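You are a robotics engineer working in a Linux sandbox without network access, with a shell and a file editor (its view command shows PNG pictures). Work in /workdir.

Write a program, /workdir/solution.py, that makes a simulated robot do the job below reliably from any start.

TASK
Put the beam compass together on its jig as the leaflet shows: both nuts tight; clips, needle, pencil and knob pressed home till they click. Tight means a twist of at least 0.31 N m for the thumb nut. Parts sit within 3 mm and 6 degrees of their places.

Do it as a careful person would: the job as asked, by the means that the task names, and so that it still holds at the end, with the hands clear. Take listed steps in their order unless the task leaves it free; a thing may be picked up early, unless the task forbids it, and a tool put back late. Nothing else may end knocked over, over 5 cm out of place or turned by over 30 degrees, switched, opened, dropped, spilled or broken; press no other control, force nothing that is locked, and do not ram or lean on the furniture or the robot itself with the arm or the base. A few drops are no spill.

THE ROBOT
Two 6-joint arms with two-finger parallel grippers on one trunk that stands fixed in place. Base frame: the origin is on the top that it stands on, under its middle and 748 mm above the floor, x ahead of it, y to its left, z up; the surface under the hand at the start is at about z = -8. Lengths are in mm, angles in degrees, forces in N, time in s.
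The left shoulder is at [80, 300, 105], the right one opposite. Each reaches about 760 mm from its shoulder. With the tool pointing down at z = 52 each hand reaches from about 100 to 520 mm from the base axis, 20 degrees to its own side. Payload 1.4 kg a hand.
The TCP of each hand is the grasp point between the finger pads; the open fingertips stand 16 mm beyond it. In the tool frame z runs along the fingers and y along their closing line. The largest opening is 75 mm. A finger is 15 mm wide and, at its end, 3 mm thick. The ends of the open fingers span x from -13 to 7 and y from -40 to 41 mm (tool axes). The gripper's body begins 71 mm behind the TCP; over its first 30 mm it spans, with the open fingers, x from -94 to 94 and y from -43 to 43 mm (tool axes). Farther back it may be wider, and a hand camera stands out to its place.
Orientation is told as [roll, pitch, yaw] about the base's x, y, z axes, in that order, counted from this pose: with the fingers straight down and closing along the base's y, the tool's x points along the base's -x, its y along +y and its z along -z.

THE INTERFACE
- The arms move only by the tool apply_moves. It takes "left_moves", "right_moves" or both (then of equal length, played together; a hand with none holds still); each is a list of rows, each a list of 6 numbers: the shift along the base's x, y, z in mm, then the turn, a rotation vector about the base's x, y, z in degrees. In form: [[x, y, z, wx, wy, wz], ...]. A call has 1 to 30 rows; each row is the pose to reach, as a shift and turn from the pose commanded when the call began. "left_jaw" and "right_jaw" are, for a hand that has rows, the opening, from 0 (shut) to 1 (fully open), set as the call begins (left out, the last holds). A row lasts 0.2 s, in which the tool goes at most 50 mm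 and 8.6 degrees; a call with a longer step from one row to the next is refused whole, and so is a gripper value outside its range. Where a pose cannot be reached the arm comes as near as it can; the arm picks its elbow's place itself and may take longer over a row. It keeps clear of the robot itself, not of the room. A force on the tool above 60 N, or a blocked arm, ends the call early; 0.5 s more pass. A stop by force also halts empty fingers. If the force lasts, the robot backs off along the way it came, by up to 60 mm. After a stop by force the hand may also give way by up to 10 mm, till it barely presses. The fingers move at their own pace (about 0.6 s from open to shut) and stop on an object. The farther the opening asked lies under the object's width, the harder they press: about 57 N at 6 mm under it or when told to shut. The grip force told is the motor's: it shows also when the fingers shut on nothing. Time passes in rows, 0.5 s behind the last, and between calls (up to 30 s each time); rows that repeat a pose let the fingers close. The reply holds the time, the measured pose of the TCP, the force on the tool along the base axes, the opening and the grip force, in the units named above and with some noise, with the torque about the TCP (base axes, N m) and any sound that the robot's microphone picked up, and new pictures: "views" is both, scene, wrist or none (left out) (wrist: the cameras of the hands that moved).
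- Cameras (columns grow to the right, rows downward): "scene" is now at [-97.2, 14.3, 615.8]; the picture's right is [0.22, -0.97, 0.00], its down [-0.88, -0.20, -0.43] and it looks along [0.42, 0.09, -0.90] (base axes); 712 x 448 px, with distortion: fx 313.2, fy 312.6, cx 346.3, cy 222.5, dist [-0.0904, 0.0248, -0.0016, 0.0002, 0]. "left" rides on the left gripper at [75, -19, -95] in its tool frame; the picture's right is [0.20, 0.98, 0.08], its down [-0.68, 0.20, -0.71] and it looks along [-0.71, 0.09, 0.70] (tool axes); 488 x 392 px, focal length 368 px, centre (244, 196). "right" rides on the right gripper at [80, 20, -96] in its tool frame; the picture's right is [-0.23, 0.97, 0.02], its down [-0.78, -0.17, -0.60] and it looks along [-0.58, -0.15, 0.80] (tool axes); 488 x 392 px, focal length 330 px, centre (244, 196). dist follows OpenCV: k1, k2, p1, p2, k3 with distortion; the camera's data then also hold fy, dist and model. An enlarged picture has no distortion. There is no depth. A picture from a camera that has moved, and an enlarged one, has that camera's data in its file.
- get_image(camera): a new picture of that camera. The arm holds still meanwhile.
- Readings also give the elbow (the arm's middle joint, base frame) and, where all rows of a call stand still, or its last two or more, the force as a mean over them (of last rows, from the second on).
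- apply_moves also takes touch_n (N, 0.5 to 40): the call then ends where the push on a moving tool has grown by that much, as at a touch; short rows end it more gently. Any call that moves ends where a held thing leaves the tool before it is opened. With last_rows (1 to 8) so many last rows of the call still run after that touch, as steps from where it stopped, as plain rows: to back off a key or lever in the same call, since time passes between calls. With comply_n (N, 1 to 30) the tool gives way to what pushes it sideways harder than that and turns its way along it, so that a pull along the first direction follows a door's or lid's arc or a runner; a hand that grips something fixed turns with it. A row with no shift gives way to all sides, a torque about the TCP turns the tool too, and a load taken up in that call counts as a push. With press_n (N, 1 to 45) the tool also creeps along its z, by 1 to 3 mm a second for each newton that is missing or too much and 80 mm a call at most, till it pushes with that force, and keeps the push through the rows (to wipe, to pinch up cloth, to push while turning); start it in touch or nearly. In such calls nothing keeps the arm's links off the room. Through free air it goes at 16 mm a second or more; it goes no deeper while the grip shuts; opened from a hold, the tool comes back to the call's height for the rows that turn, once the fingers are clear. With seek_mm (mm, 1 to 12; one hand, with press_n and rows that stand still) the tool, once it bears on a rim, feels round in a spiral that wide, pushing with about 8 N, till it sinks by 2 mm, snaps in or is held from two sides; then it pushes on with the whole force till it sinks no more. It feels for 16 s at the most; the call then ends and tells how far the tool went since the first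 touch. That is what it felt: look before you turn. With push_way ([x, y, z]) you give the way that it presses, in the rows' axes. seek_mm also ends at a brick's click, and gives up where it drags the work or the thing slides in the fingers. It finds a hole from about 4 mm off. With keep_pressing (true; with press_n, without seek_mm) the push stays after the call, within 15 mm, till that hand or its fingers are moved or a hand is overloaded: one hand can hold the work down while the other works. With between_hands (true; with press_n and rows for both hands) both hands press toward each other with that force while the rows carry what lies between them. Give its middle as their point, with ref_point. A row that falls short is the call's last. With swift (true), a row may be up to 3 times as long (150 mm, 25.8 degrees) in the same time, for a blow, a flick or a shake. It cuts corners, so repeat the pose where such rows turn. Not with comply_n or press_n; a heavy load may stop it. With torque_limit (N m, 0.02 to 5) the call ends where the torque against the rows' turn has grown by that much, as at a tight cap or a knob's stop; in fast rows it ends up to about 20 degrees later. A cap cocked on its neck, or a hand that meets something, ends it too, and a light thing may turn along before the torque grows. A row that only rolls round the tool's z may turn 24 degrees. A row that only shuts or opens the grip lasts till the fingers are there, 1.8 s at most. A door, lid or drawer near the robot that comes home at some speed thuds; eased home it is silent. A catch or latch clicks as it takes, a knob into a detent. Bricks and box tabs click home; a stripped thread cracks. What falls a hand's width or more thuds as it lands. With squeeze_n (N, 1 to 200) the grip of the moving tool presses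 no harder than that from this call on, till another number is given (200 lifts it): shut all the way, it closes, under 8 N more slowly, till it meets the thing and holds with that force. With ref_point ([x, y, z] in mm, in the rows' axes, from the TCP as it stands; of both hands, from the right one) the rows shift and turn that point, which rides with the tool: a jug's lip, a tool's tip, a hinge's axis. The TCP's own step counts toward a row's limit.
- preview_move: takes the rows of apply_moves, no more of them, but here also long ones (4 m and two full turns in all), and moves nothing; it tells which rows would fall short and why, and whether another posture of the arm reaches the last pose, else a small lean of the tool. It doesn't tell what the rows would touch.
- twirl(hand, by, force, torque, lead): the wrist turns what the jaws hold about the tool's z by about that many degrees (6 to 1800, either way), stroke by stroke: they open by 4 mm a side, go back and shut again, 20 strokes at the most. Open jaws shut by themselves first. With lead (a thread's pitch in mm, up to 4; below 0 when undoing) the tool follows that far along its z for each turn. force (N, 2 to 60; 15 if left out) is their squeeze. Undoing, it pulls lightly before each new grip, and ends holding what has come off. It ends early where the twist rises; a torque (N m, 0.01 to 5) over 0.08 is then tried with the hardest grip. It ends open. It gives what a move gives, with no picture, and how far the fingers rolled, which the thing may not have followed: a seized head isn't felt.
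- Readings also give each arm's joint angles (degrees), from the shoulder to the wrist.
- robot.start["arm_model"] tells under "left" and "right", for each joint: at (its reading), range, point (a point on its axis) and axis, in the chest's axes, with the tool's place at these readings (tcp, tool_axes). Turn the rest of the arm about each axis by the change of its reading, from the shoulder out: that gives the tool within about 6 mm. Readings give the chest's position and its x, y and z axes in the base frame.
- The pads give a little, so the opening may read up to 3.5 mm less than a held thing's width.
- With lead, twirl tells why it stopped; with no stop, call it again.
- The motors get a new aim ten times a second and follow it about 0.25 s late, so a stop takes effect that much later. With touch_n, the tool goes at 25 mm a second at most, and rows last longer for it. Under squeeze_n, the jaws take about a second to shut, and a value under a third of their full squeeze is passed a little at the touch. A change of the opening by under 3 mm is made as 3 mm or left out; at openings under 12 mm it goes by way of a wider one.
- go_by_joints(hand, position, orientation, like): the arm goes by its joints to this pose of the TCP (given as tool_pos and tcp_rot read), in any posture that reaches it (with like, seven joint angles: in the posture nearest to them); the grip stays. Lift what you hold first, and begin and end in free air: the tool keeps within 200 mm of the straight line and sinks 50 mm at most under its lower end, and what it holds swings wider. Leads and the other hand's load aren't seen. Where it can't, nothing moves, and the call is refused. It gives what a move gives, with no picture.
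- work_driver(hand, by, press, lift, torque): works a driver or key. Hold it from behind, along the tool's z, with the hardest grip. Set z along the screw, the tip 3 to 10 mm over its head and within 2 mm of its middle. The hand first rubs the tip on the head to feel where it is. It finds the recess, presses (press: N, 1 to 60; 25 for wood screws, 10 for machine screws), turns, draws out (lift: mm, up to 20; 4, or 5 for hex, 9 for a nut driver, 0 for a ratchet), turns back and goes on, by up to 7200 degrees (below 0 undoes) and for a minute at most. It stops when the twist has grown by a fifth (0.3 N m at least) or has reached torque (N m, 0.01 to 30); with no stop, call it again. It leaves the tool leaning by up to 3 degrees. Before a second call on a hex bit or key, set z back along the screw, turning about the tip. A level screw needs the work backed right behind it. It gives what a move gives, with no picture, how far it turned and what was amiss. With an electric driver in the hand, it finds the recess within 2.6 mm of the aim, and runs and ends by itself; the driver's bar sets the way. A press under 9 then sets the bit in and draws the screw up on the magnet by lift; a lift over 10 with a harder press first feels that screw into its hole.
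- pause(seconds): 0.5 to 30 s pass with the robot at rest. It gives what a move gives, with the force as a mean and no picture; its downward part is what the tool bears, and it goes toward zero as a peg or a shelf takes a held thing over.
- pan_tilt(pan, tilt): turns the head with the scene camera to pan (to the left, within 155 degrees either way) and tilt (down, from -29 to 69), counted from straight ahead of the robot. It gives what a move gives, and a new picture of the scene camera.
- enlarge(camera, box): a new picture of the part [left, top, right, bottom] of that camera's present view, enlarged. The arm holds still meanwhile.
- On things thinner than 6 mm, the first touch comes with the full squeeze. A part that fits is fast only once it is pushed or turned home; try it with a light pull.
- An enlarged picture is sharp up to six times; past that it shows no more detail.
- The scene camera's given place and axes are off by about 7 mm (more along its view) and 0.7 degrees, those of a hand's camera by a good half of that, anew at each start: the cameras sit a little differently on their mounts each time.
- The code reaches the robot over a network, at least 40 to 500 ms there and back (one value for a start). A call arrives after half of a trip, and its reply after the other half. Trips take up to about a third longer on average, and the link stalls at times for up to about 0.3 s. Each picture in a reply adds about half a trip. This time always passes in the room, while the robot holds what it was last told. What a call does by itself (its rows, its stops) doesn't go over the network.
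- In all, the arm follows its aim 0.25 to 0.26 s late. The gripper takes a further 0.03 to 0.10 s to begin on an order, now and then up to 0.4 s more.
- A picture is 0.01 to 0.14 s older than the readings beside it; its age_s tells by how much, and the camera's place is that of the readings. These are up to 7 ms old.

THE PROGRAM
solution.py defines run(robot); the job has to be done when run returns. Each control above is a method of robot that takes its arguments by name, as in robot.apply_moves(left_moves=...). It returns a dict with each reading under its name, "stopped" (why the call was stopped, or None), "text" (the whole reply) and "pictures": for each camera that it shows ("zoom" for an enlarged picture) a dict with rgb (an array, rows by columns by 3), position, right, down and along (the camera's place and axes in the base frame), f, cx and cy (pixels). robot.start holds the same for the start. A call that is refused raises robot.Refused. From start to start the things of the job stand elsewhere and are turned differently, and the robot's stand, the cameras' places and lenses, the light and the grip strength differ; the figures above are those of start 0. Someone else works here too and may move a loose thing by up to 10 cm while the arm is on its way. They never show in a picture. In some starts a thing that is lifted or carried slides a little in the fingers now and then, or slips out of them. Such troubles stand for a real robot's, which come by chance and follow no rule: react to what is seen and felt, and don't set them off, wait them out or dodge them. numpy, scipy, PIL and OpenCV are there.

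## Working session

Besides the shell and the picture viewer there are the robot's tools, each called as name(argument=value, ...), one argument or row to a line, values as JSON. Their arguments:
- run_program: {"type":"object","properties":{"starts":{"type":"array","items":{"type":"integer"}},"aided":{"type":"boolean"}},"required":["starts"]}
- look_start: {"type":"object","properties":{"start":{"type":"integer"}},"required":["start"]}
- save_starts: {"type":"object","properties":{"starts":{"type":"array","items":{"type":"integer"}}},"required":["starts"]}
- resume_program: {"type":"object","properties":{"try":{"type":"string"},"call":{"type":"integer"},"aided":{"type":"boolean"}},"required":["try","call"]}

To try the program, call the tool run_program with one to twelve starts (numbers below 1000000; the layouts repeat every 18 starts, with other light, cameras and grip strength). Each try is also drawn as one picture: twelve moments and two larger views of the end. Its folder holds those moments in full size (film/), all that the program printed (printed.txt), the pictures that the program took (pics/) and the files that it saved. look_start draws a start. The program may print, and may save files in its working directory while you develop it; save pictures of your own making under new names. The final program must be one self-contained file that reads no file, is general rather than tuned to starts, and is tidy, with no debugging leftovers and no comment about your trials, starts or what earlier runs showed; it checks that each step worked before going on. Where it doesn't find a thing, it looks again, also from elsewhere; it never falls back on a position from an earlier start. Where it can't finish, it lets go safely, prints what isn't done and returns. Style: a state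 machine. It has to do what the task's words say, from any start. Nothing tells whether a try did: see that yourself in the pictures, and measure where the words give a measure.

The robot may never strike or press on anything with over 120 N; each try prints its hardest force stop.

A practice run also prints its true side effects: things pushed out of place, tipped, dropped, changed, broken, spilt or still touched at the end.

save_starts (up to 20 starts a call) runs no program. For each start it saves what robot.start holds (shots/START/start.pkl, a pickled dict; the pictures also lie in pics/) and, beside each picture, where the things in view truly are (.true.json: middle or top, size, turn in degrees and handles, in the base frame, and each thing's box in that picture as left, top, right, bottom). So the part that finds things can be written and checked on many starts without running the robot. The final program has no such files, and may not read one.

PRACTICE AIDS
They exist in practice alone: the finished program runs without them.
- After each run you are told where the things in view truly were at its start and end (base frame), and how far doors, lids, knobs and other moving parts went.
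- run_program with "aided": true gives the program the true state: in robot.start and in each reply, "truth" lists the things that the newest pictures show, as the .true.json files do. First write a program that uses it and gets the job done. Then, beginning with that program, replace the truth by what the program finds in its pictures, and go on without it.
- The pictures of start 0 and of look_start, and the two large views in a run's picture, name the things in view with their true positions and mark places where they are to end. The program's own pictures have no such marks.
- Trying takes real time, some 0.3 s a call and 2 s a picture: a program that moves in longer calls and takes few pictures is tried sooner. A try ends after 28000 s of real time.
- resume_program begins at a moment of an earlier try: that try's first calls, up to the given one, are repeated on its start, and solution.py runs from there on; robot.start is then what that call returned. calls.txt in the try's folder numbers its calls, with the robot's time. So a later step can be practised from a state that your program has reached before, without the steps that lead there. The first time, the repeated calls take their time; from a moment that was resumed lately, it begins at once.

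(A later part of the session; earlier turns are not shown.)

```bash
cd /workdir && cat src/j_hands.py
```

```text
# --------------------------------------------------------------------------- handling

TIGHT_TORQUE = 0.7  # N m as read, which includes the wrist's friction
SEATED_TORQUE = 0.2
FULL_SQUEEZE, LIGHT_SQUEEZE = 200, 20


def tolerance(axes, shifts, turns):
    return np.kron(np.eye(2), axes[:3, :3]) @ np.sqrt(spread(shifts, turns))


class Hand:
    """What one arm can do, guided by its camera."""

    def __init__(self, arm, eyes, assembly):
        self.arm, self.eyes, self.assembly = arm, eyes, assembly
        self.name, self.link, self.belief, self.room = arm.hand, arm.link, arm.belief, arm.room

    @property
    def parked(self):
        return np.abs(self.arm.joints - PARKED[self.name]).max() < 5

    def park(self):
        if not self.parked:
            self.arm.travel(PARKED[self.name])

    def withdraw(self, lift):
        """Ends every push, and lifts what the hand carries or else lets go and parks. False where that fails."""
        arm = self.arm
        try:
            arm.relax()
            if arm.held() and self.holds():
                arm.slide(moved(arm.pose, Z * lift), 6)
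                return True
            for thing in arm.held():
                self.belief.lose(thing)
            if not self.parked:
                arm.set_jaw(arm.opening + 11 * self.holds())
                arm.slide(arm.pose @ frame(-Z * 30), 6)
                self.park()
        except Trouble:
            return False
        return True

    def hover(self, tool, height, opening=None):
        """Goes to a place over a tool pose, higher than asked if there is no room."""
        joints = self.belief.joints_to_reach(self.name, tool)[0]
        places = [self.arm.raised(joints, height + more) for more in (0, 25, 50, 80)]
        self.arm.travel(places[np.minimum(self.arm.gaps(places, opening), 4).argmax()], opening)

    def sees(self, thing):
        middle = self.eyes.corners(thing).mean(axis=0)
        return self.room.sight(self.name, self.arm.joints, middle, self.room.obstacles(self.name, [thing]))[0] > 6

    def viewpoints(self, point, distance):
        """Joint angles, well clear of everything, at which the camera sees a point from that distance."""
        turns = [rotation(Z * yaw) @ rotation((roll, pitch, 0)) @ FINGERS_DOWN
                 for yaw in range(-180, 180, 20) for pitch in (-20, 0, 20, 40, 55) for roll in (-25, 0, 25)]
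        ahead = carry(self.eyes.mount[self.name], unit((0, -0.15, 1)) * distance)
        tools = np.array([frame(point - turn @ ahead, turn) for turn in turns])
        joints, margins = self.belief.joints_to_reach(self.name, tools)
        joints = thinned(joints[(margins > 8) & (np.abs(joints[:, 0]) < 75)], 60)
        if len(joints):
            probes = self.room.hand_probes(self.name, WIDEST_OPENING)
            joints = joints[self.room.gaps(self.name, joints, probes, self.room.obstacles(self.name), 46) > 45]
        return joints

    def view(self, point, distance):
        """Turns the camera to a point, if the arm can, and by choice along a free line of sight."""
        views = self.viewpoints(point, distance)
        if len(views):
            free = self.room.sight(self.name, views, point, self.room.obstacles(self.name))
            self.arm.travel(views[(np.linalg.norm(views - PARKED[self.name], axis=1) - 10 * free).argmin()], WIDEST_OPENING)
        return len(views) > 0

    def calibrate(self):
        """Shows the jig to the camera in postures that differ as much as may be."""
        arm, jig = self.arm, self.assembly.jig
        self.belief.forget(self.name, "foot", "joints", "sag", "play", "camera")
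        views = np.vstack([self.viewpoints(carry(self.belief.pose(jig), 50 * Z), distance) for distance in (280, 380)])
        seen, verdicts = [arm.joints], []
        for count in range(min(7, len(views))):
            apart = np.linalg.norm(views[:, None] - np.array(seen), axis=2).min(axis=1)
            seen.append(views[apart.argmax() if count else apart.argmin()])
            arm.travel(seen[-1], 40 if count == 0 else WIDEST_OPENING)
            if count == 0:
                self.eyes.balance(self.name)
                self.eyes.look_at_fingers(self.name)
                arm.set_jaw(WIDEST_OPENING)
            for _ in range(1 + (count < 2)):
                self.belief.doubt_errors(self.name, 0.25 * (count < 3))
                verdicts += self.eyes.look(self.name, [jig], border=40)
        if verdicts[-5:].count(False) > 1:
            raise Trouble(f"the {self.name} camera does not see the jig as it should")

    def aim(self, look, miss, allowed, tries, farthest=np.inf):
        """Looks and corrects by turns until the miss, a step and the point that it is about, is small enough.

        It leaves off where the hand is held up, rather than push on. Gives the last miss as a share of what is allowed."""
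        last, futile = np.zeros(3), 0
        for count in range(tries + 1):
            look()
            step, point = miss()
            share = np.abs(np.linalg.solve(allowed, step)).max()
            last, futile = step[:3], (futile + 1) * (step[:3] @ last > 0.75 * last @ last > 4)
            if share < 1 or count == tries or futile > 2 or length(last) > farthest:
                return share
            self.arm.correct(step, point, allowed)

    def aim_tips(self, look, goal, shifts, turns, worst=2.5, farthest=np.inf):
        def miss():
            tips = self.arm.pose @ frame(Z * FINGERTIP)
            return step_between(tips, goal() @ frame(Z * FINGERTIP)), tips[:3, 3]

        if self.aim(look, miss, tolerance(self.arm.pose, shifts, turns), 7, farthest) > worst:
            raise Trouble(f"the {self.name} hand does not get into place")

    def holds(self):
        return self.arm.opening > 2 and self.link.reading[f"{self.name}_gripper_force"] > 8

    def square(self, thing):
        """Supposes that the jaws have turned a thing flat against themselves, as surely as their opening fits that."""
        grip = max(thing.kind.grips, key=lambda each: abs(thing.pose[1, :3] @ each.axis))
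        pinch, across = frame(np.array(grip.point) * self.belief.scale), thing.pose[:3, :3] @ grip.axis
        misfit = max(abs(self.arm.opening + 0.8 - grip.width * self.belief.scale) - 0.6, 0)
        doubt = spread((1, 0.4, 1), (0.4, 1.5, 0.4)) + min(misfit, 1) * spread(1.5, 10)
        pose = moved(thing.pose @ pinch, turn=turn_onto(across, Y * across[1]) * (misfit < 3))
        self.belief.put(thing, moved(pose, -Y * pose[1, 3]) @ inverse(pinch), doubt, self.name)

    def inspect_grip(self, thing):
        """Sees how the thing sits in the fingers, where it may have slid."""
        for shift, turn, least, passing in ((1, 1.5, SEEN, (True, None)), (4, 12, GONE, (True,))):
            self.belief.stir(thing, shift, turn)
            if self.holds() and self.eyes.look(self.name, [thing], least=least)[0] in passing:
                return
        raise Missing(thing)

    def look_around(self, thing):
        corners = self.eyes.corners(thing)
        around = [other for other in self.belief.located() if other is not thing and other.kind.shape.clearance(
            carry(inverse(self.belief.pose(other)), corners)).min() < 80]
        for other in around:
            if other.carrier is None and other.kind is not JIG:
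                self.belief.stir(other, 1.5, 0.3)
        if around:
            self.eyes.look(self.name, around, corners, 90)

    def approach(self, thing, move):
        """Hovers over a thing and looks at what lies around it."""
        self.arm.relax()
        self.hover(self.belief.pose(thing) @ move.tool @ frame(-Z * move.standoff), 45, max(move.opening, 50))
        self.look_around(thing)

    def grip(self, thing, move):
        """Shuts the jaws on a thing. As it is seen better, the hand follows it but keeps its own planned lean."""
        planned = self.belief.pose(thing) @ move.tool

        def goal(back):
            tips = self.belief.pose(thing) @ move.tool @ frame(Z * FINGERTIP)
            tips = moved(planned, (tips - planned)[:3, 3], np.clip(turn_onto(planned[:3, 1], tips[:3, 1]), -5, 5))
            return tips @ frame(-Z * (FINGERTIP + back))

        def look():
            if self.eyes.misses(self.name, thing):
                raise Missing(thing)
            if self.belief.joints_to_reach(self.name, goal(0))[1] < 0:
                raise Trouble(f"the {self.name} hand cannot take the {thing.name} that way")

        if length(step_between(self.arm.pose, goal(move.standoff)) - 45 * np.eye(6)[2]) > 20:
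            self.approach(thing, move)
            look()
        self.arm.slide(goal(move.standoff), 8, opening=move.opening)
        self.aim_tips(look, lambda: goal(move.standoff), (2, (move.opening - move.width) / 8, 2), 1.5)
        self.arm.slide(goal(0), 4)
        self.aim_tips(look, lambda: goal(0), (1.2, 1.5, 1), 1.5, worst=4 if thing.carrier else 6.5, farthest=9)
        self.arm.set_jaw(0, squeeze_n=FULL_SQUEEZE)
        askew = np.ptp(self.eyes.corners(thing) @ self.arm.pose[:3, 1]) * (thing.kind.stubby and thing.kind.flat)
        if self.arm.opening > max(move.width + 3.5, askew):
            raise Trouble(f"the {self.name} hand has caught more than the {thing.name}")

    def lift(self, thing, height):
        self.belief.hand_over(thing, self.name)
        if thing.kind.flat:
            self.square(thing)
        self.arm.slide(moved(self.arm.pose, Z * height), 6)
        self.inspect_grip(thing)

    def let_go(self, thing, standoff, carrier):
        self.arm.set_jaw(self.arm.opening + 11)
        self.belief.hand_over(thing, carrier)
        self.arm.slide(self.arm.pose @ frame(-Z * standoff), 6)

    def drag(self, pin, goal, standoff):
        """Leads a pin, which stays in its holder, to the goal's spot. Gives the shift."""
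        start, shift = self.arm.pose, (goal - self.belief.pose(pin))[:3, 3] * (1, 1, 0)
        for way in (4 * Z, 4 * Z + shift):
            self.arm.slide(moved(start, way), 3, free=False)
        self.let_go(pin, standoff, None)
        return shift

    def set_down(self, thing, move):
        def goal(height):
            return moved(move.target, Z * height) @ inverse(thing.pose)

        self.look_around(thing)
        self.arm.slide(goal(6), 6)
        self.aim_tips(lambda: self.look_around(thing), lambda: goal(5), (3, 3, 2.5), 2, worst=5, farthest=12)
        spot = self.belief.pose(thing)[:3, 3]
        self.arm.dip(spot, spot[2] - move.target[2, 3] + 1.5)
        self.let_go(thing, move.standoff, None)
        self.belief.put(thing, moved(move.place, (self.belief.pose(thing) - move.target)[:3, 3]), spread(3, 5))
        self.eyes.look(self.name, [thing])

    def insert(self, step, witnesses, ways):
        """Aims the held part just over its seat's mouth, a little aside in each of these ways, and dips it until it sinks."""
        arm, assembly = self.arm, self.assembly
        top, entry = (step.depth - step.taper) * self.belief.scale, np.clip(step.entry, 3, 7)
        entered = top - min(0.35 * step.entry, 4.5)

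        def look():
            if assembly.watch(step, self.name, *witnesses) is False:
                self.inspect_grip(assembly.things[step.part])

        def aim_at(height, aside, ease):
            def miss():
                nose, away = assembly.nose(step), np.r_[aside[:2], height, 0, 0, aside[2]] - assembly.offset(step)
                return np.kron(np.eye(2), assembly.seat(step)[:3, :3]) @ away - 4 * arm.lowering(nose), nose

            assembly.watch(step, "scene")
            allowed = ease * tolerance(assembly.seat(step), (*step.play[:2], 1), step.play[2:])
            allowed[:, 2] = 2 * arm.lowering(assembly.nose(step))
            if self.aim(look, miss, allowed, 14) > 1 and length(miss()[0][:3]) > 3.5:
                raise Trouble(f"the {step.part} does not get over its seat")

        assembly.watch(step, self.name, "scene")
        arm.slide(assembly.tool_for(step, top + step.taper + 6), 5)
        if step.taper:
            aim_at(top + step.taper, np.zeros(3), 2)
            arm.slide(assembly.tool_for(step, top + 6), 4)
        for way in ways:
            aim_at(top, 1.3 * np.multiply(way, (*step.play[:2], min(step.play[4], 1.5))), 1)
            for beyond in (1, 3):
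                arm.dip(assembly.nose(step), assembly.height(step) - top + entry + beyond)
                assembly.unsettle()
                self.belief.stir(assembly.things[step.part], 0.3, 0.5)
                look()
                if assembly.height(step) < entered:
                    return
            arm.dip(assembly.nose(step), -4.5)
        raise Trouble(f"the {step.part} does not enter")

    def lower(self, step):
        """Lets the entered part down as far as it goes without force. Where it sticks, the hand leans on it and stirs."""
        def sink(height, stirring=0):
            goal = self.assembly.tool_for(step, height)
            self.arm.slide(goal, 4, free=False)
            if stirring > 2:
                self.arm.circle(goal, stirring)
            self.belief.stir(self.assembly.things[step.part], 0.5, 0.5)
            self.assembly.unsettle()
            self.assembly.watch(step, self.name)

        if self.assembly.height(step) < step.rest + 1.2:
            return
        for beyond in (-1, 3, 6, 8, 10):
            sink(step.rest - beyond, 0.6 * beyond)
            slack = max(3.5, beyond * step.entry / 20 * (step.fastening != "place"))
            if self.assembly.height(step) < step.rest + (1.8 if step.base == "beam" and beyond < 8 else slack):
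                return
        raise Trouble(f"the {step.part} sticks on its way down")

    def ring(self, step, height, grip):
        """Joint angles, clockwise, along the longest turn that the hand can make with this grip on the nut."""
        nut = self.assembly.seat(step) @ frame(Z * height)
        poses = np.array([nut @ frame(turn=Z * yaw) @ grip for yaw in range(360, -360, -3)])
        joints, margins = self.belief.joints_to_reach(self.name, poses)
        return max((run[1:] for run in np.split(joints, np.flatnonzero(margins < 2))), key=len)

    def wind(self, step, grip):
        """Turns the held nut as far as the wrist goes. True once it is tight."""
        def ahead():
            ring = self.ring(step, max(self.assembly.height(step) - 1.5, -0.3), grip)
            return ring[ring[:, 5] < self.arm.joints[5] - 2]

        with contextlib.suppress(Stopped):
            while len(ahead()) > 2 and self.link.moment(self.name)[2] < SEATED_TORQUE:
                self.arm.follow(ahead()[:40], 33, free=False, squeeze_n=LIGHT_SQUEEZE, torque_limit=SEATED_TORQUE)
        for joints in ahead()[:15]:
            self.arm.play([joints] * 2, squeeze_n=FULL_SQUEEZE)
            if self.link.moment(self.name)[2] > TIGHT_TORQUE:
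                self.arm.set_jaw(0)
                return True
        return False

    def screw(self, step):
        """Screws the nut down, stroke by stroke, until it is tight on its seat."""
        arm, assembly = self.arm, self.assembly
        grip = inverse(nearest_twin(NUT, self.belief.pose(assembly.things[step.part]), frame(), self.belief.scale)) @ arm.pose
        regrips = [frame(3.5 * Z, rotation(-Y * lean) @ FINGERS_DOWN) @ frame(-Z * FINGERTIP) for lean in range(0, 25, 4)]
        regrip = max(regrips, key=lambda each: min(len(self.ring(step, step.depth + 4, each)), 60))
        for _ in range(40):
            height, start = assembly.height(step), arm.joints[5]
            assembly.expect(step, height)
            tight, grip = self.wind(step, grip), regrip
            assembly.unsettle()
            assembly.expect(step, max(height - (start - arm.joints[5]) / 240, 0))
            arm.set_jaw(56)
            if assembly.watch(step, self.name) is False:
                raise Missing(assembly.things[step.part])
            if tight and assembly.height(step) < 1.5:
                arm.slide(moved(arm.pose, Z * 22), 6)
                return
            ring = self.ring(step, assembly.height(step) + 1, grip)
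            arm.follow(np.vstack([ring[ring[:, 5] > arm.joints[5]][::-1], ring[0]]), 45)
            goal = moved(self.belief.frames(self.name, ring[0])[6], -Z)
            self.aim_tips(lambda: assembly.watch(step, self.name), lambda: goal, (1.2, 2, 1.2), (2, 2, 10))
            arm.set_jaw(0, squeeze_n=LIGHT_SQUEEZE)
            arm.set_jaw(0)
        raise Trouble(f"the {step.part} does not get tight")

    def stand_up(self, beam, move):
        """Shuts the jaws where the beam belongs, which draws a tipped compass upright, and presses it onto the jig."""
        def goal(back):
            return self.belief.pose(beam) @ move.tool @ frame(-Z * back)

        self.hover(goal(move.standoff), 45, move.opening)
        for back in (move.standoff, 0):
            self.arm.slide(goal(back), 5)
            self.aim_tips(lambda: self.eyes.look(self.name, [self.assembly.jig]), lambda: goal(back), 1.5, 1.5, worst=4)
        self.arm.set_jaw(0, squeeze_n=FULL_SQUEEZE)
        for force in (10, 0):
            self.arm.push(self.arm.motors, -force * Z)
        self.let_go(beam, move.standoff, self.assembly.jig)

    def press(self, step, helper):
        """Pushes the gripped part down ever harder until it clicks, while the helper keeps the beam from tipping."""
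        across, up = self.belief.pose(self.assembly.jig)[:3, 1:3].T
        along, start, braced = np.cross(across, up), self.arm.pose, helper.arm.motors
        wrist = helper.arm.windup(braced)[:, 3:]
        for force in range(6, 49, 3):
            brace = 0.3 * force * across * (step.base != "beam") - (10 + 0.5 * force) * up
            easing = -(along @ wrist) @ (brace @ wrist) / length(along @ wrist) ** 2
            helper.arm.push(braced, brace + along * np.clip(easing, -10, 10))
            joints = self.belief.joints_to_reach(self.name, moved(start, Z * (self.arm.pose - start)[2, 3]))[0]
            self.arm.push(joints, -force * up)
            if self.link.clicked:
                break
        for arm in (self.arm, helper.arm):
            arm.push(arm.motors, np.zeros(3))
```

```bash
cd /workdir && cat src/i_assembly.py src/g_arms.py
```

```text
# --------------------------------------------------------------------------- the assembly

@dataclass
class Step:
    """A part goes down onto its seat on the base.

    depth: how far above the seat it first may touch. entry: how far it then sinks without force.
    play: the misses along x and y, and about x, y and z, that still let it enter.
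    taper: the length of its point, which enters easily.
    """
    part: str
    base: str
    seat: tuple
    depth: float
    entry: float
    play: tuple
    fastening: str = "place"
    taper: float = 0

    @property
    def presser(self):
        return HANDS[self.base == "pencil head" or self.seat[0] > 0]

    @property
    def rest(self):
        return self.depth - self.entry

    @property
    def lift(self):
        return max(self.depth + 9, 17)


BOARD_SLIDE = 80
HEADS = ("needle head", "pencil head")
STEPS = [
    Step("needle head", "jig", (-75, 0, 56.2), 7, 7, (0.3, 0.3, 2, 2, 0.8)),
    Step("pencil head", "jig", (75, 0, 56.2), 7, 7, (0.3, 0.3, 2, 2, 0.8)),
    Step("beam", "jig", (0, 0, 77.7), 33.5, 33.5, (1.5, 0.2, 2, 0.8, 0.12)),
    Step("pad 1", "needle head", (0, 0, 37.5), 17.5, 17.5, (0.5, 0.22, 2, 2, 1)),
    Step("pad 2", "pencil head", (0, 0, 37.5), 17.5, 17.5, (0.5, 0.22, 2, 2, 1)),
    Step("nut 1", "needle head", (0, 0, 45.2), 9.8, 2, (0.5, 0.5, 2, 2, 90), "screw"),
    Step("nut 2", "pencil head", (0, 0, 45.2), 9.8, 2, (0.5, 0.5, 2, 2, 90), "screw"),
    Step("clip 1", "beam", (112, 0, 1.55), 10.2, 8, (0.35, 0.4, 2, 2, 1.2), "press"),
    Step("clip 2", "beam", (-112, 0, 1.55), 10.2, 8, (0.35, 0.4, 2, 2, 1.2), "press"),
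    Step("needle", "needle head", (0, -30.1, -31.3), 52.8, 50, (0.8, 0.8, 1.5, 1.5, 90), "press", 18.8),
    Step("pencil", "pencil head", (0, -30.1, -31.3), 52.8, 50, (0.8, 0.8, 1.5, 1.5, 90), "press", 18.8),
    Step("knob", "needle", (0, 0, 96.7), 11.9, 9, (0.5, 0.5, 2, 2, 90), "press"),
]


class Assembly:
    """Knows where each part belongs, and looks how far it is from there."""

    def __init__(self, things, belief, eyes):
        self.things, self.belief, self.eyes = things, belief, eyes
        self.jig, self.board = things["jig"], things["beam board"]

    def spot(self, thing, base):
        return (inverse(self.belief.pose(base)) @ self.belief.pose(thing))[:3, 3] / self.belief.scale

    def standing_pins(self):
        """Where on the beam board the needle and the pencil stand, as far as they do."""
        pins = [pin for pin in self.belief.located() if pin.kind.crown and pin.carrier is None and self.board.located]
        return {pin.name: self.spot(pin, self.board) for pin in pins if self.belief.pose(pin)[2, 2] > 0.95}

    def precautions(self):
        """Steps that put the needle and the pencil into the board's holders, if they stand free on their points."""
        tips = self.standing_pins()
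        pairs = min((sorted((length((tips[name] - seat)[:2]), name, seat) for name, seat in zip(tips, seats))
                     for seats in itertools.permutations(HOLDER_SEATS)))
        return [Step(name, self.board.name, seat, 52, 52, (0.7, 0.7, 1.5, 1.5, 90), "stow", 18.8)
                for apart, name, seat in pairs if apart > 6]

    def with_room(self, todo):
        """If the board's holders hem the next part in, adds steps that slide it away by a pin, and back before the pins go."""
        part, first_pin = self.spot(self.things[todo[0].part], self.board), np.argmax([step.taper for step in todo])
        for name, tip in sorted(self.standing_pins().items(), key=lambda item: abs(item[1][0])):
            to_part, *to_holders = (length((tip - spot)[:2]) for spot in (part, *HOLDER_SEATS))
            if to_part < 75 and min(to_holders) < 6 and first_pin:
                to_jig = (inverse(self.belief.pose(self.jig)) @ self.belief.pose(self.board))[:3, :3]
                home, away = self.spot(self.things[name], self.jig), to_jig @ unit(-tip * (1, 1, 0)) * BOARD_SLIDE
                out, back = (Step(name, "jig", tuple(seat), 0, 0, (), "slide") for seat in (home + away, home))
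                return [out, *todo[:first_pin], back, *todo[first_pin:]]
        return todo

    def follow_board(self, shift):
        """Moves the board and what is on it by so much in the belief, and looks where they have got to."""
        belief, top = self.belief, self.board.kind.shape.solids[0]
        riders = [thing for thing in belief.located() if thing.kind.grips and thing.carrier is None
                  and np.all(np.abs(self.spot(thing, self.board)[:2]) < top.half[:2])]
        for thing in riders:
            belief.put(thing, inverse(belief.pose(self.board)) @ belief.pose(thing), spread(2, 3), self.board)
        belief.put(self.board, moved(belief.pose(self.board), shift), spread((8, 4, 2), (0.3, 0.3, 4)))
        self.eyes.look("scene", [self.board], border=40)
        for thing in riders:
            belief.hand_over(thing, None)

    def seat(self, step):
        """Where the step's part belongs, by where its base is now."""
        belief, base, jig = self.belief, self.things[step.base], self.belief.pose(self.jig)
        mouth = nearest_twin(base.kind, belief.pose(base), jig, belief.scale)
        mouth = mouth @ frame((step.seat + Z * step.depth) * belief.scale)
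        pose = moved(mouth, turn=turn_onto(mouth[:3, 2], jig[:3, 2])) @ frame(-Z * step.depth * belief.scale)
        if step.part == "beam":
            first, second = (carry(inverse(pose) @ belief.pose(self.things[name]), 50 * Z * belief.scale)
                             for name in HEADS)
            pose = pose @ frame(Y * (first + second) / 2, turn_onto(X, (second - first) * (1, 1, 0)))
        return pose

    def offset(self, step):
        """Shift and turn of the step's part from its seat, in the seat's axes."""
        part, seat, nose = self.things[step.part], self.seat(step), frame(Z * step.taper)
        pose = nearest_twin(part.kind, self.belief.pose(part), seat, self.belief.scale)
        return step_between(nose, inverse(seat) @ pose @ nose)

    def height(self, step):
        return self.offset(step)[2]

    def entered(self, step):
        offset = self.offset(step)
        return length(offset[:2]) < 3.5 and -5 < offset[2] < step.depth * self.belief.scale and length(offset[3:]) < 12

    def seated(self, step, slack=1):
        offset = self.offset(step) / slack
        return length(offset[:3]) < 2.5 and length(offset[3:]) < 5.5

    def tipped(self):
        """Looks whether the compass has tipped forward onto its points, which takes the nuts along."""
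        shifts = []
        for step in (each for each in STEPS if each.fastening == "screw"):
            self.expect(step)
            self.belief.loosen(self.things[step.part], spread((0, 5, 1), (6, 0, 0)))
            self.watch(step, "scene")
            shifts.append(self.offset(step) @ (0, -1, 0, 1, 0, 0))
            self.expect(step)
        return np.mean(shifts) > 4.5

    def nose(self, step):
        """The middle of the part's underside or, if it has a point, of that point's root."""
        return carry(self.seat(step), self.offset(step)[:3] + Z * step.taper)

    def tool_for(self, step, height):
        """The tool pose that holds the step's part so high above its seat."""
        part, seat = self.things[step.part], self.seat(step) @ frame(Z * height)
        pose = nearest_twin(part.kind, self.belief.pose(part), seat, self.belief.scale)
        return seat @ inverse(pose) @ self.belief.pose(part.carrier)

    def expect(self, step, height=0):
        """Supposes that the part sits so high above its seat."""
        part, pose = self.things[step.part], self.seat(step) @ frame(Z * height)
        doubt = spread((0.5, 0.5, 1), min(2, 60 / part.kind.shape.radius))
        self.belief.put(part, inverse(self.belief.pose(self.jig)) @ pose, doubt, self.jig)

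    def unsettle(self):
        """Allows for what a touch does to the jig and the parts that sit loosely on it."""
        self.belief.loosen(self.jig, spread((0.2, 0.2, 0), (0, 0, 0.07)))
        for thing in self.belief.located():
            if thing.carrier is self.jig:
                self.belief.stir(thing, (0.25, 0.25, 0.05), min(0.7, 25 / thing.kind.shape.radius))

    def watch(self, step, *cameras):
        """Looks at the step's part together with what it goes onto. Tells of the part what Eyes.observe does."""
        part = self.things[step.part]
        points = np.vstack([self.eyes.corners(part), carry(self.seat(step), circle(20, step.depth - 15))])
        names = dict.fromkeys(["jig", *(HEADS if step.part == "beam" else ()), step.base, step.part])
        things = [self.things[name] for name in names]
        verdicts = [self.eyes.look(camera, things, points, 12)[-1] for camera in cameras]
        return max((verdict for verdict in verdicts if verdict is not None), default=None)


# --------------------------------------------------------------------------- moving

JOINT_SIGNS = {"left": np.array([-1, 1, 1, 1, 1, 1]), "right": np.array([1, 1, 1, 1, -1, -1])}
JOINT_ZEROS = np.array([0, -0.12, 90, 90, 90, 0])
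FRICTION_LAG = np.array([0.48, 0.35, 0.35, 0.7, 0.6, 0.65])
LAG_PER_LOAD = np.array([0, 0.122, 0.122, 0.2, 1.05, 0])
SLOWNESS = np.array([0, 0, 0, 0.6, 0.7, 0.7])
SHORT_PULSE_GAIN = np.array([0.3, 0.35, 0.5, 0.3, 0.25, 0.35])
LONG_PULSE_GAIN = np.array([0.8, 1, 1, 0.85, 0.72, 0.8])
STIFFNESS = np.array([1.35, 1.35, 1.35, 0.15, 0.15, 0.15])
PARKED = {"left": np.array([15.0, -15, -20, -12, 0, 0]), "right": np.array([-15.0, -15, -20, -12, 0, 0])}
MOST_ROWS = 30
MOST_WINDUP, MOST_TURN = 24.5, 37.5  # degrees; a joint or a tool that trails its command by more counts as blocked


class Trouble(Exception):
    """A step cannot go on as planned."""


class Stopped(Trouble):
    """The robot ended a move early."""


class Missing(Trouble):
    """A thing is not where it was believed to be."""

    def __init__(self, thing):
        super().__init__(thing)
        self.thing = thing

    def __str__(self):
        return f"the {self.thing.name} is not where it should be"


class Unreachable(Missing):
    """A thing cannot be moved on from where it is believed to be."""

    def __str__(self):
        return f"no hand can bring the {self.thing.name} to its place"


class Link:
    """The robot's controls and its latest readings."""

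    def __init__(self, robot):
        self.robot, self.reading, self.clicked = robot, robot.start, False

    def call(self, name, **arguments):
        try:
            reply = getattr(self.robot, name)(**arguments)
        except self.robot.Refused as refusal:
            raise Trouble(f"{name} was refused: {refusal}") from refusal
        if "left_tool_pos" in reply:
            self.reading = reply
        self.clicked |= bool(re.search("heard.*(snap|click)", reply["text"]))
        return reply

    def tool(self, hand):
        roll, pitch, yaw = self.reading[f"{hand}_tcp_rot"]
        axes = rotation(Z * yaw) @ rotation(Y * pitch) @ rotation(X * roll) @ FINGERS_DOWN
        return frame(self.reading[f"{hand}_tool_pos"], axes)

    def joints(self, hand):
        """The joint readings, made finer by the reading of the tool's place."""
        joints = (np.delete(self.reading[f"{hand}_joint angles"], 2) - JOINT_ZEROS) * JOINT_SIGNS[hand]
        frames = link_frames(hand, joints)
        slopes, miss = joint_slopes(frames, frames[6, :3, 3])[:3], (self.tool(hand) - frames[6])[:3, 3]
        return joints + slopes.T @ np.linalg.solve(slopes @ slopes.T + 9 * np.eye(3), miss)

    def opening(self, hand):
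        return self.reading[f"{hand}_opening"]

    def force(self, hand):
        return np.array(self.reading[f"{hand}_wrist_force"])

    def moment(self, hand):
        return np.array(self.reading[f"{hand}_moment"])


def finger_probes():
    """Balls (x, y, z, radius) over the finger on the side of +y, with the jaws shut."""
    sections = np.array([(*xs, *ys, z) for xs, ys, z in FINGER_SECTIONS])
    balls = []
    for z in (15.8, 13, 9, 4, -2, -9, -17, -26, -36, -47, -59, -70):
        x0, x1, y0, y1 = (np.interp(z, sections[:, 4], column) for column in sections.T[:4])
        xs = np.linspace(x0, x1, 2 + int((x1 - x0) / (6 - z / 10)))
        balls += [(x, y, z, (16 - z) / 20) for x in xs for y in (y0, y1)]
    return np.array(balls)


class Room:
    """Tells how far an arm and its load keep from everything else."""

    FINGER = finger_probes()
    GRIPPER = [(x, y, -88, 22) for x in (-79, -53, -27, -1) for y in (-28, 0, 28)] + [(-44, 0, -130, 42)]
    GRIPPER += [(-89, y, z, 10) for y in (-39, 0, 39) for z in (-75, -95, -115)]

    def __init__(self, belief, eyes, jig):
        self.belief, self.eyes, self.jig = belief, eyes, jig
        self.fixtures = [(MAST, frame(), 1)] + [(PEDESTAL, frame(foot), 1) for foot in ARM_FOOT.values()]

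    def table(self):
        return self.belief.pose(self.jig) if self.jig.located else frame()

    def obstacles(self, hand, ignored=(), with_arm=True):
        things = [(shape, self.belief.pose(thing), self.belief.size(thing))
                  for thing in self.belief.located() if (hand is None or thing.carrier != hand) and thing not in ignored
                  for shape in (thing.kind.shape, thing.kind.fittings) if shape]
        other_arm = [(shape, pose, 1) for other in HANDS if other != hand for shape, pose in self.eyes.body(other)]
        return things + self.fixtures + (other_arm if with_arm else [])

    def hand_probes(self, hand, opening):
        camera = carry(self.eyes.mount[hand], -14 * Z)
        bracket = [(*(camera * (share, share, 1)), radius) for share, radius in ((0.3, 20), (0.6, 22), (1, 30))]
        finger = self.FINGER + np.multiply.outer(opening, [(0, 0.5, 0, 0)])
        body = np.zeros(finger.shape[:-2] + (1, 1)) + (self.GRIPPER + bracket)
        return np.concatenate([finger, finger * (1, -1, 1, 1), body], axis=-2)

    def load_probes(self, thing, pose):
        points = carry(pose, thinned(thing.kind.shape.points, 120) * self.belief.scale)
        return np.c_[points, np.zeros(len(points))]

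    def distances(self, points, obstacles, reach):
        """Distance of each point from the table and the obstacles; exact up to its reach."""
        nearest, reach = carry(inverse(self.table()), points)[:, 2], np.float32(reach)
        low, high = points.min(axis=0), points.max(axis=0)
        for shape, pose, size in obstacles:
            middle = carry(pose, shape.middle * size)
            if length(middle - np.clip(middle, low, high)) < shape.radius * size + reach.max():
                local = np.float32(carry(inverse(pose), points) / size)
                outside = np.maximum.reduce([*(np.abs(local - shape.middle) - (shape.high - shape.low) / 2).T])
                near = np.flatnonzero(outside * size < reach)
                for solid in shape.solids if len(near) else ():
                    nearest[near] = np.minimum(nearest[near], solid.distance(local[near]) * size)
        return nearest

    def gaps(self, hand, joints, probes, obstacles, widest):
        """The narrowest gap at each row of joint angles; exact up to the widest that matters."""
        frames, points, radii = self.belief.frames(hand, np.atleast_2d(joints)), [], []
        for link, balls in {6: probes, **ARM_PROBES}.items():
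            points.append(balls[..., :3] @ frames[:, link, :3, :3].transpose(0, 2, 1) + frames[:, link, None, :3, 3])
            radii.append(np.broadcast_to(balls[..., 3], points[-1].shape[:2]))
        points, radii = np.hstack(points).reshape(-1, 3), np.hstack(radii).ravel()
        return (self.distances(points, obstacles, radii + widest) - radii).reshape(len(frames), -1).min(axis=1)

    def sight(self, hand, joints, points, obstacles):
        """How far, up to 15 mm, the camera's line of sight to a point keeps clear at each row of joint angles."""
        cameras = (self.belief.frames(hand, np.atleast_2d(joints))[:, 6] @ self.eyes.mount[hand])[:, :3, 3]
        lines = np.linspace(points, cameras, 24)[5:]
        return np.minimum(self.distances(lines.reshape(-1, 3), obstacles, 15).reshape(len(lines), -1).min(axis=0), 15)


class Arm:
    """Moves one arm to true poses, leading each joint by the lag that its friction causes."""

    def __init__(self, hand, link, belief, room):
        self.hand, self.link, self.belief, self.room = hand, link, belief, room
        self.told, self.ways = link.tool(hand), np.zeros(6)
        self.lags = {way: FRICTION_LAG.copy() for way in (-1, 1)}
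        belief.read_joints(hand, link.joints(hand))

    @property
    def joints(self):
        return self.belief.links[self.hand]

    @property
    def motors(self):
        return self.belief.joints[self.hand]

    @property
    def pose(self):
        return self.belief.pose(self.hand)

    @property
    def opening(self):
        return self.link.opening(self.hand)

    def held(self):
        return [thing for thing in self.belief.located() if thing.carrier == self.hand]

    def call(self, name, **arguments):
        reply = self.link.call(name, **arguments)
        self.belief.read_joints(self.hand, self.link.joints(self.hand))
        return reply

    def relax(self):
        """Tells the arm to stay where it is, which ends every push and makes its commanded pose known."""
        reading, told = self.link.reading, self.link.tool(self.hand)
        try:
            self.call("go_by_joints", hand=self.hand, position=reading[f"{self.hand}_tool_pos"],
                      orientation=reading[f"{self.hand}_tcp_rot"], like=reading[f"{self.hand}_joint angles"])
        except Trouble:
            if length(self.link.force(self.hand)) > 12:
                return
        self.told = told

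    def rows(self, poses):
        """Poses as rows that count from the commanded pose, their turns running on beyond half a circle."""
        rows = [np.zeros(6)]
        for pose in poses:
            row = step_between(self.told, pose)
            beyond = row - np.r_[0, 0, 0, 360 * unit(row[3:])]
            rows.append(min(row, beyond, key=lambda each: length(each - rows[-1])))
        return {f"{self.hand}_moves": np.array(rows[1:]).tolist()}

    def play(self, commands, opening=None, **options):
        """Commands these joint angles, one row each."""
        if opening is not None:
            options[f"{self.hand}_jaw"] = float(np.clip(opening / WIDEST_OPENING, 0, 1))
        poses = tool_pose(self.hand, np.clip(commands, *JOINT_RANGE.T))
        for part in np.array_split(poses, math.ceil(len(poses) / MOST_ROWS)):
            steps = [step_between(*pair) for pair in zip([self.told, *part], part)]
            swift = any(length(step[:3]) > 48 or length(step[3:]) > 8.2 for step in steps)
            reply = self.call("apply_moves", **self.rows(part), swift=swift, **options)
            self.told = part[-1]
            if reply["stopped"] or "short" in reply["text"]:
                self.relax()
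                raise Stopped(f"the {self.hand} arm did not get there: {reply['stopped'] or 'out of reach'}")
        return reply

    def reaches(self, *tools):
        """Whether the robot itself finds up to three tool poses clear of its body and its other arm."""
        goals = np.clip(self.belief.joints_to_reach(self.hand, np.array(tools))[0], *JOINT_RANGE.T)
        poses = tool_pose(self.hand, np.vstack([np.linspace(self.motors, self.raised(goals[0], 80), 7), goals]))
        return not re.search(r"short: row [\d, ]*(8|9|10)", self.link.call("preview_move", **self.rows(poses))["text"])

    def lead(self, motors, share=1):
        """How far a command runs ahead of the motors to make up for this share of their friction, which grows with load."""
        loaded = LAG_PER_LOAD * joint_loads(self.hand, motors)
        return share * self.ways * (np.where(self.ways > 0, self.lags[1], self.lags[-1]) + np.abs(loaded)) - 0.28 * loaded

    def resting(self, steps=0):
        """A command that leaves the motors at rest so far from where they are, at the end of their slack."""
        return self.motors + steps + self.lead(self.motors, 0.3)

    def set_jaw(self, opening, **options):
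        self.play([self.resting()] * 3, opening, **options)

    def follow(self, waypoints, pace, opening=None, free=True, **options):
        """Goes through these joint angles at a pace in mm per row."""
        corners = np.vstack([self.joints, waypoints])
        fine = np.vstack([np.linspace(a, b, 9)[1:] for a, b in zip(corners, corners[1:])])
        fine = np.vstack([corners[:1], fine])
        poses = tool_pose(self.hand, fine)
        shifts, turns = np.linalg.norm([step_between(*pair).reshape(2, 3) for pair in zip(poses, poses[1:])], axis=2).T
        spans = np.maximum(shifts, 4.8 * np.maximum(turns, np.abs(np.diff(fine, axis=0)).max(axis=1)))
        way = np.r_[0, np.cumsum(spans + 1e-6)]
        shares = np.linspace(0, 1, math.ceil(1.2 * way[-1] / pace) + 1)[1:]
        shares -= 0.2 * np.sin(2 * np.pi * shares) / (2 * np.pi)
        path = np.array([np.interp(shares * way[-1], way, column) for column in fine.T]).T
        commands, reached, idle, dwell = [], self.joints, np.full(6, np.inf), 4 if pace > 12 else 2
        for joints in [*path, *[path[-1]] * (dwell + 1)]:
            step = np.where(np.abs(joints - reached) > np.where(idle, 0.15, 0.03), joints - reached, 0)
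            self.ways, reached, idle = np.where(step, np.sign(step), self.ways), reached + step, np.where(step, 0, idle + 1)
            motors = np.where(idle < np.inf, reached + self.ways * BACKLASH, self.motors)
            commands.append(motors + self.lead(motors, np.where(idle > dwell, 0.3, 1)) + np.clip(SLOWNESS * step, -1, 1))
        self.play(commands, opening, **options)
        if free:
            self.learn(0.6 * (idle <= dwell + 2) * (reached - self.joints) * self.ways)

    def slide(self, goal, pace=5, **options):
        """Moves the tool along a straight line."""
        count = 1 + int(length(step_between(self.pose, goal)) / 12)
        poses = np.array([blend(self.pose, goal, k / count) for k in range(1, count + 1)])
        joints = np.clip(self.belief.joints_to_reach(self.hand, poses)[0], *(JOINT_RANGE + (1, -1)).T)
        self.follow(joints, pace, **options)

    def circle(self, goal, radius):
        """Leads the command once round a pose, which pulls a caught tool gently to all sides."""
        poses = np.array([*(moved(goal, shift) for shift in circle(radius, 0, sides=10)), goal])
        self.play(self.belief.joints_to_reach(self.hand, poses)[0])

    def raised(self, joints, height):
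        """Joint angles with the wrist higher and nearer to the shoulder, the tool turned as little as may be."""
        pose = tool_pose(self.hand, joints)
        outward = (link_frames(self.hand, joints)[3, :3, 3] - ARM_FOOT[self.hand]) * (1, 1, 0)
        inward = np.clip((length(outward) - 280) / 200, 0, 1) * max(height - 50, 0)
        return np.clip(joints_for(self.hand, moved(pose, Z * height - unit(outward) * inward))[0],
                       *(JOINT_RANGE + (3, -3)).T)

    def gaps(self, joints, opening):
        """The narrowest gap, up to 30 mm, that the arm and its load have at each row of joint angles."""
        probes = [self.room.hand_probes(self.hand, max(self.opening, opening or 0))]
        probes = np.vstack(probes + [self.room.load_probes(thing, thing.pose) for thing in self.held()])
        return self.room.gaps(self.hand, joints, probes, self.room.obstacles(self.hand), 30)

    def travel(self, goal, opening=None):
        """Goes to joint angles through free air, drawing back and rising as far as is needed."""
        ends, routes = self.gaps([self.joints, goal], opening), []
        back = np.clip(self.belief.joints_to_reach(self.hand, self.pose @ frame(-45 * Z))[0], *(JOINT_RANGE + (1, -1)).T)
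        for first, height in itertools.product((self.joints, back), (0, 40, 80, 130, 190, 260)):
            corners = [self.joints, first, *(self.raised(end, height) for end in (first, goal) if height), goal]
            path = np.vstack([np.linspace(a, b, 3 + int(np.abs(b - a).max() / 3)) for a, b in zip(corners, corners[1:])])
            places = tool_pose(self.hand, path)[:, :3, 3]
            wanted = [gap - 1 + 0.3 * np.linalg.norm((places - end) * (1, 1, 0.1), axis=1)
                      for gap, end in zip(ends, places[[0, -1]])]
            gaps = self.gaps(path, opening)
            routes.append((max((np.minimum(np.minimum(*wanted), 25) - gaps).max(), 0), gaps.min(), corners[1:]))
            if routes[-1][0] == 0:
                break
        _, narrowest, corners = min(routes, key=lambda route: route[0])
        if narrowest < min(ends[0] - 2, max(ends[1] - 2, -2), 4):
            raise Trouble(f"the {self.hand} arm has no free way")
        self.follow(corners, 33, opening)

    def nudge(self, steps):
        """Turns the joints by small steps, with pulses just beyond their friction."""
        before, moving, short = self.motors, steps != 0, np.abs(steps) < 0.3
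        self.ways = np.where(moving, np.sign(steps), self.ways)
        gain, rest = np.where(short, SHORT_PULSE_GAIN, LONG_PULSE_GAIN), self.resting(steps)
        extra = np.minimum(np.abs(steps) * (1 / gain - 1), np.where(short, 1.2, 0.2))
        pulse = np.where(moving, before + steps + self.lead(before) + self.ways * extra, rest)
        self.play([pulse] + [np.where(short, rest, pulse)] * (0 if short.all() else 3) + [rest])
        self.learn(moving * (before + steps - self.motors) * self.ways * np.where(short, 1.2, 0.7))

    def learn(self, shortfall):
        for way, lags in self.lags.items():
            lags += (self.ways == way) * np.clip(shortfall, -0.5, 0.5)
            np.clip(lags, FRICTION_LAG - 0.4, FRICTION_LAG + 0.9, out=lags)

    def correct(self, miss, point, tolerance):
        """Takes away a small shift and turn of a point on the tool, sparing the joints that cannot step so finely."""
        slopes = joint_slopes(self.belief.frames(self.hand, self.joints), point)
        slopes, miss, choices = np.linalg.solve(tolerance, slopes), np.linalg.solve(tolerance, miss), []
        scatter = np.sum(slopes ** 2, axis=0) * np.array([0.12, 0.12, 0.14, 0.05, 0.05, 0.08]) ** 2
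        for used in list(itertools.product((0, 1), repeat=6))[1:]:
            steps = np.linalg.solve((slopes * used).T @ (slopes * used) + 0.02 * np.eye(6), (slopes * used).T @ miss)
            choices.append((np.sum((slopes @ steps - miss) ** 2) + scatter @ used, steps))
        steps = min(choices, key=lambda each: each[0])[1]
        if np.abs(steps).max() > 2.5:
            self.follow([self.joints + steps], 4)
        else:
            self.nudge(0.85 * steps)

    def lowering(self, point):
        """How a point on the tool moves, for each mm that it sinks, when the shoulder alone lowers it."""
        slopes = joint_slopes(self.belief.frames(self.hand, self.joints), point)[:, 1]
        return slopes / -slopes[2]

    def dip(self, point, depth, pace=2):
        """Lowers or lifts a point with the shoulder alone, so that the other joints keep their aim."""
        self.follow([self.joints + np.eye(6)[1] * length(self.lowering(point)[3:]) * depth], pace, free=depth < 0)

    def windup(self, joints):
        """How far beyond its place each joint is told to go, per newton with which the fingertips push each way."""
        frames = self.belief.frames(self.hand, joints)
        return np.degrees(joint_slopes(frames, carry(frames[6], 10 * Z))[:3]) / 1000 / STIFFNESS

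    def wound(self, joints, force):
        """The command that pushes with a force, which is slanted where the arm cannot be wound up so far."""
        slants = np.vstack([circle(radius, 0, sides=36) for radius in range(21)])
        windups = (force + slants) @ self.windup(joints)
        turns = np.linalg.norm(windups @ joint_axes(link_frames(self.hand, joints)), axis=1)
        excess = np.maximum(np.maximum(turns / MOST_TURN, np.abs(windups).max(axis=1) / MOST_WINDUP), 1)
        return joints + (windups / excess[:, None])[excess.argmin()]

    def can_push(self, tool, standoff, force):
        """Whether the robot lets the tool come to a pose and push down there with this force."""
        wound, back = self.wound(self.belief.joints_to_reach(self.hand, tool)[0], -force * Z), tool @ frame(-Z * standoff)
        return self.reaches(moved(back, 45 * Z), back, self.belief.frames(self.hand, wound)[6])

    def push(self, joints, force):
        """Winds the joints up, or back, until the tool pushes with this force."""
        start, goal = joints_for(self.hand, self.told)[0], self.wound(joints, force)
        ramp = np.linspace(start, goal, 2 + int(np.abs(goal - start).max() / 2.5))
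        self.play([*ramp[1:], goal, goal])
```

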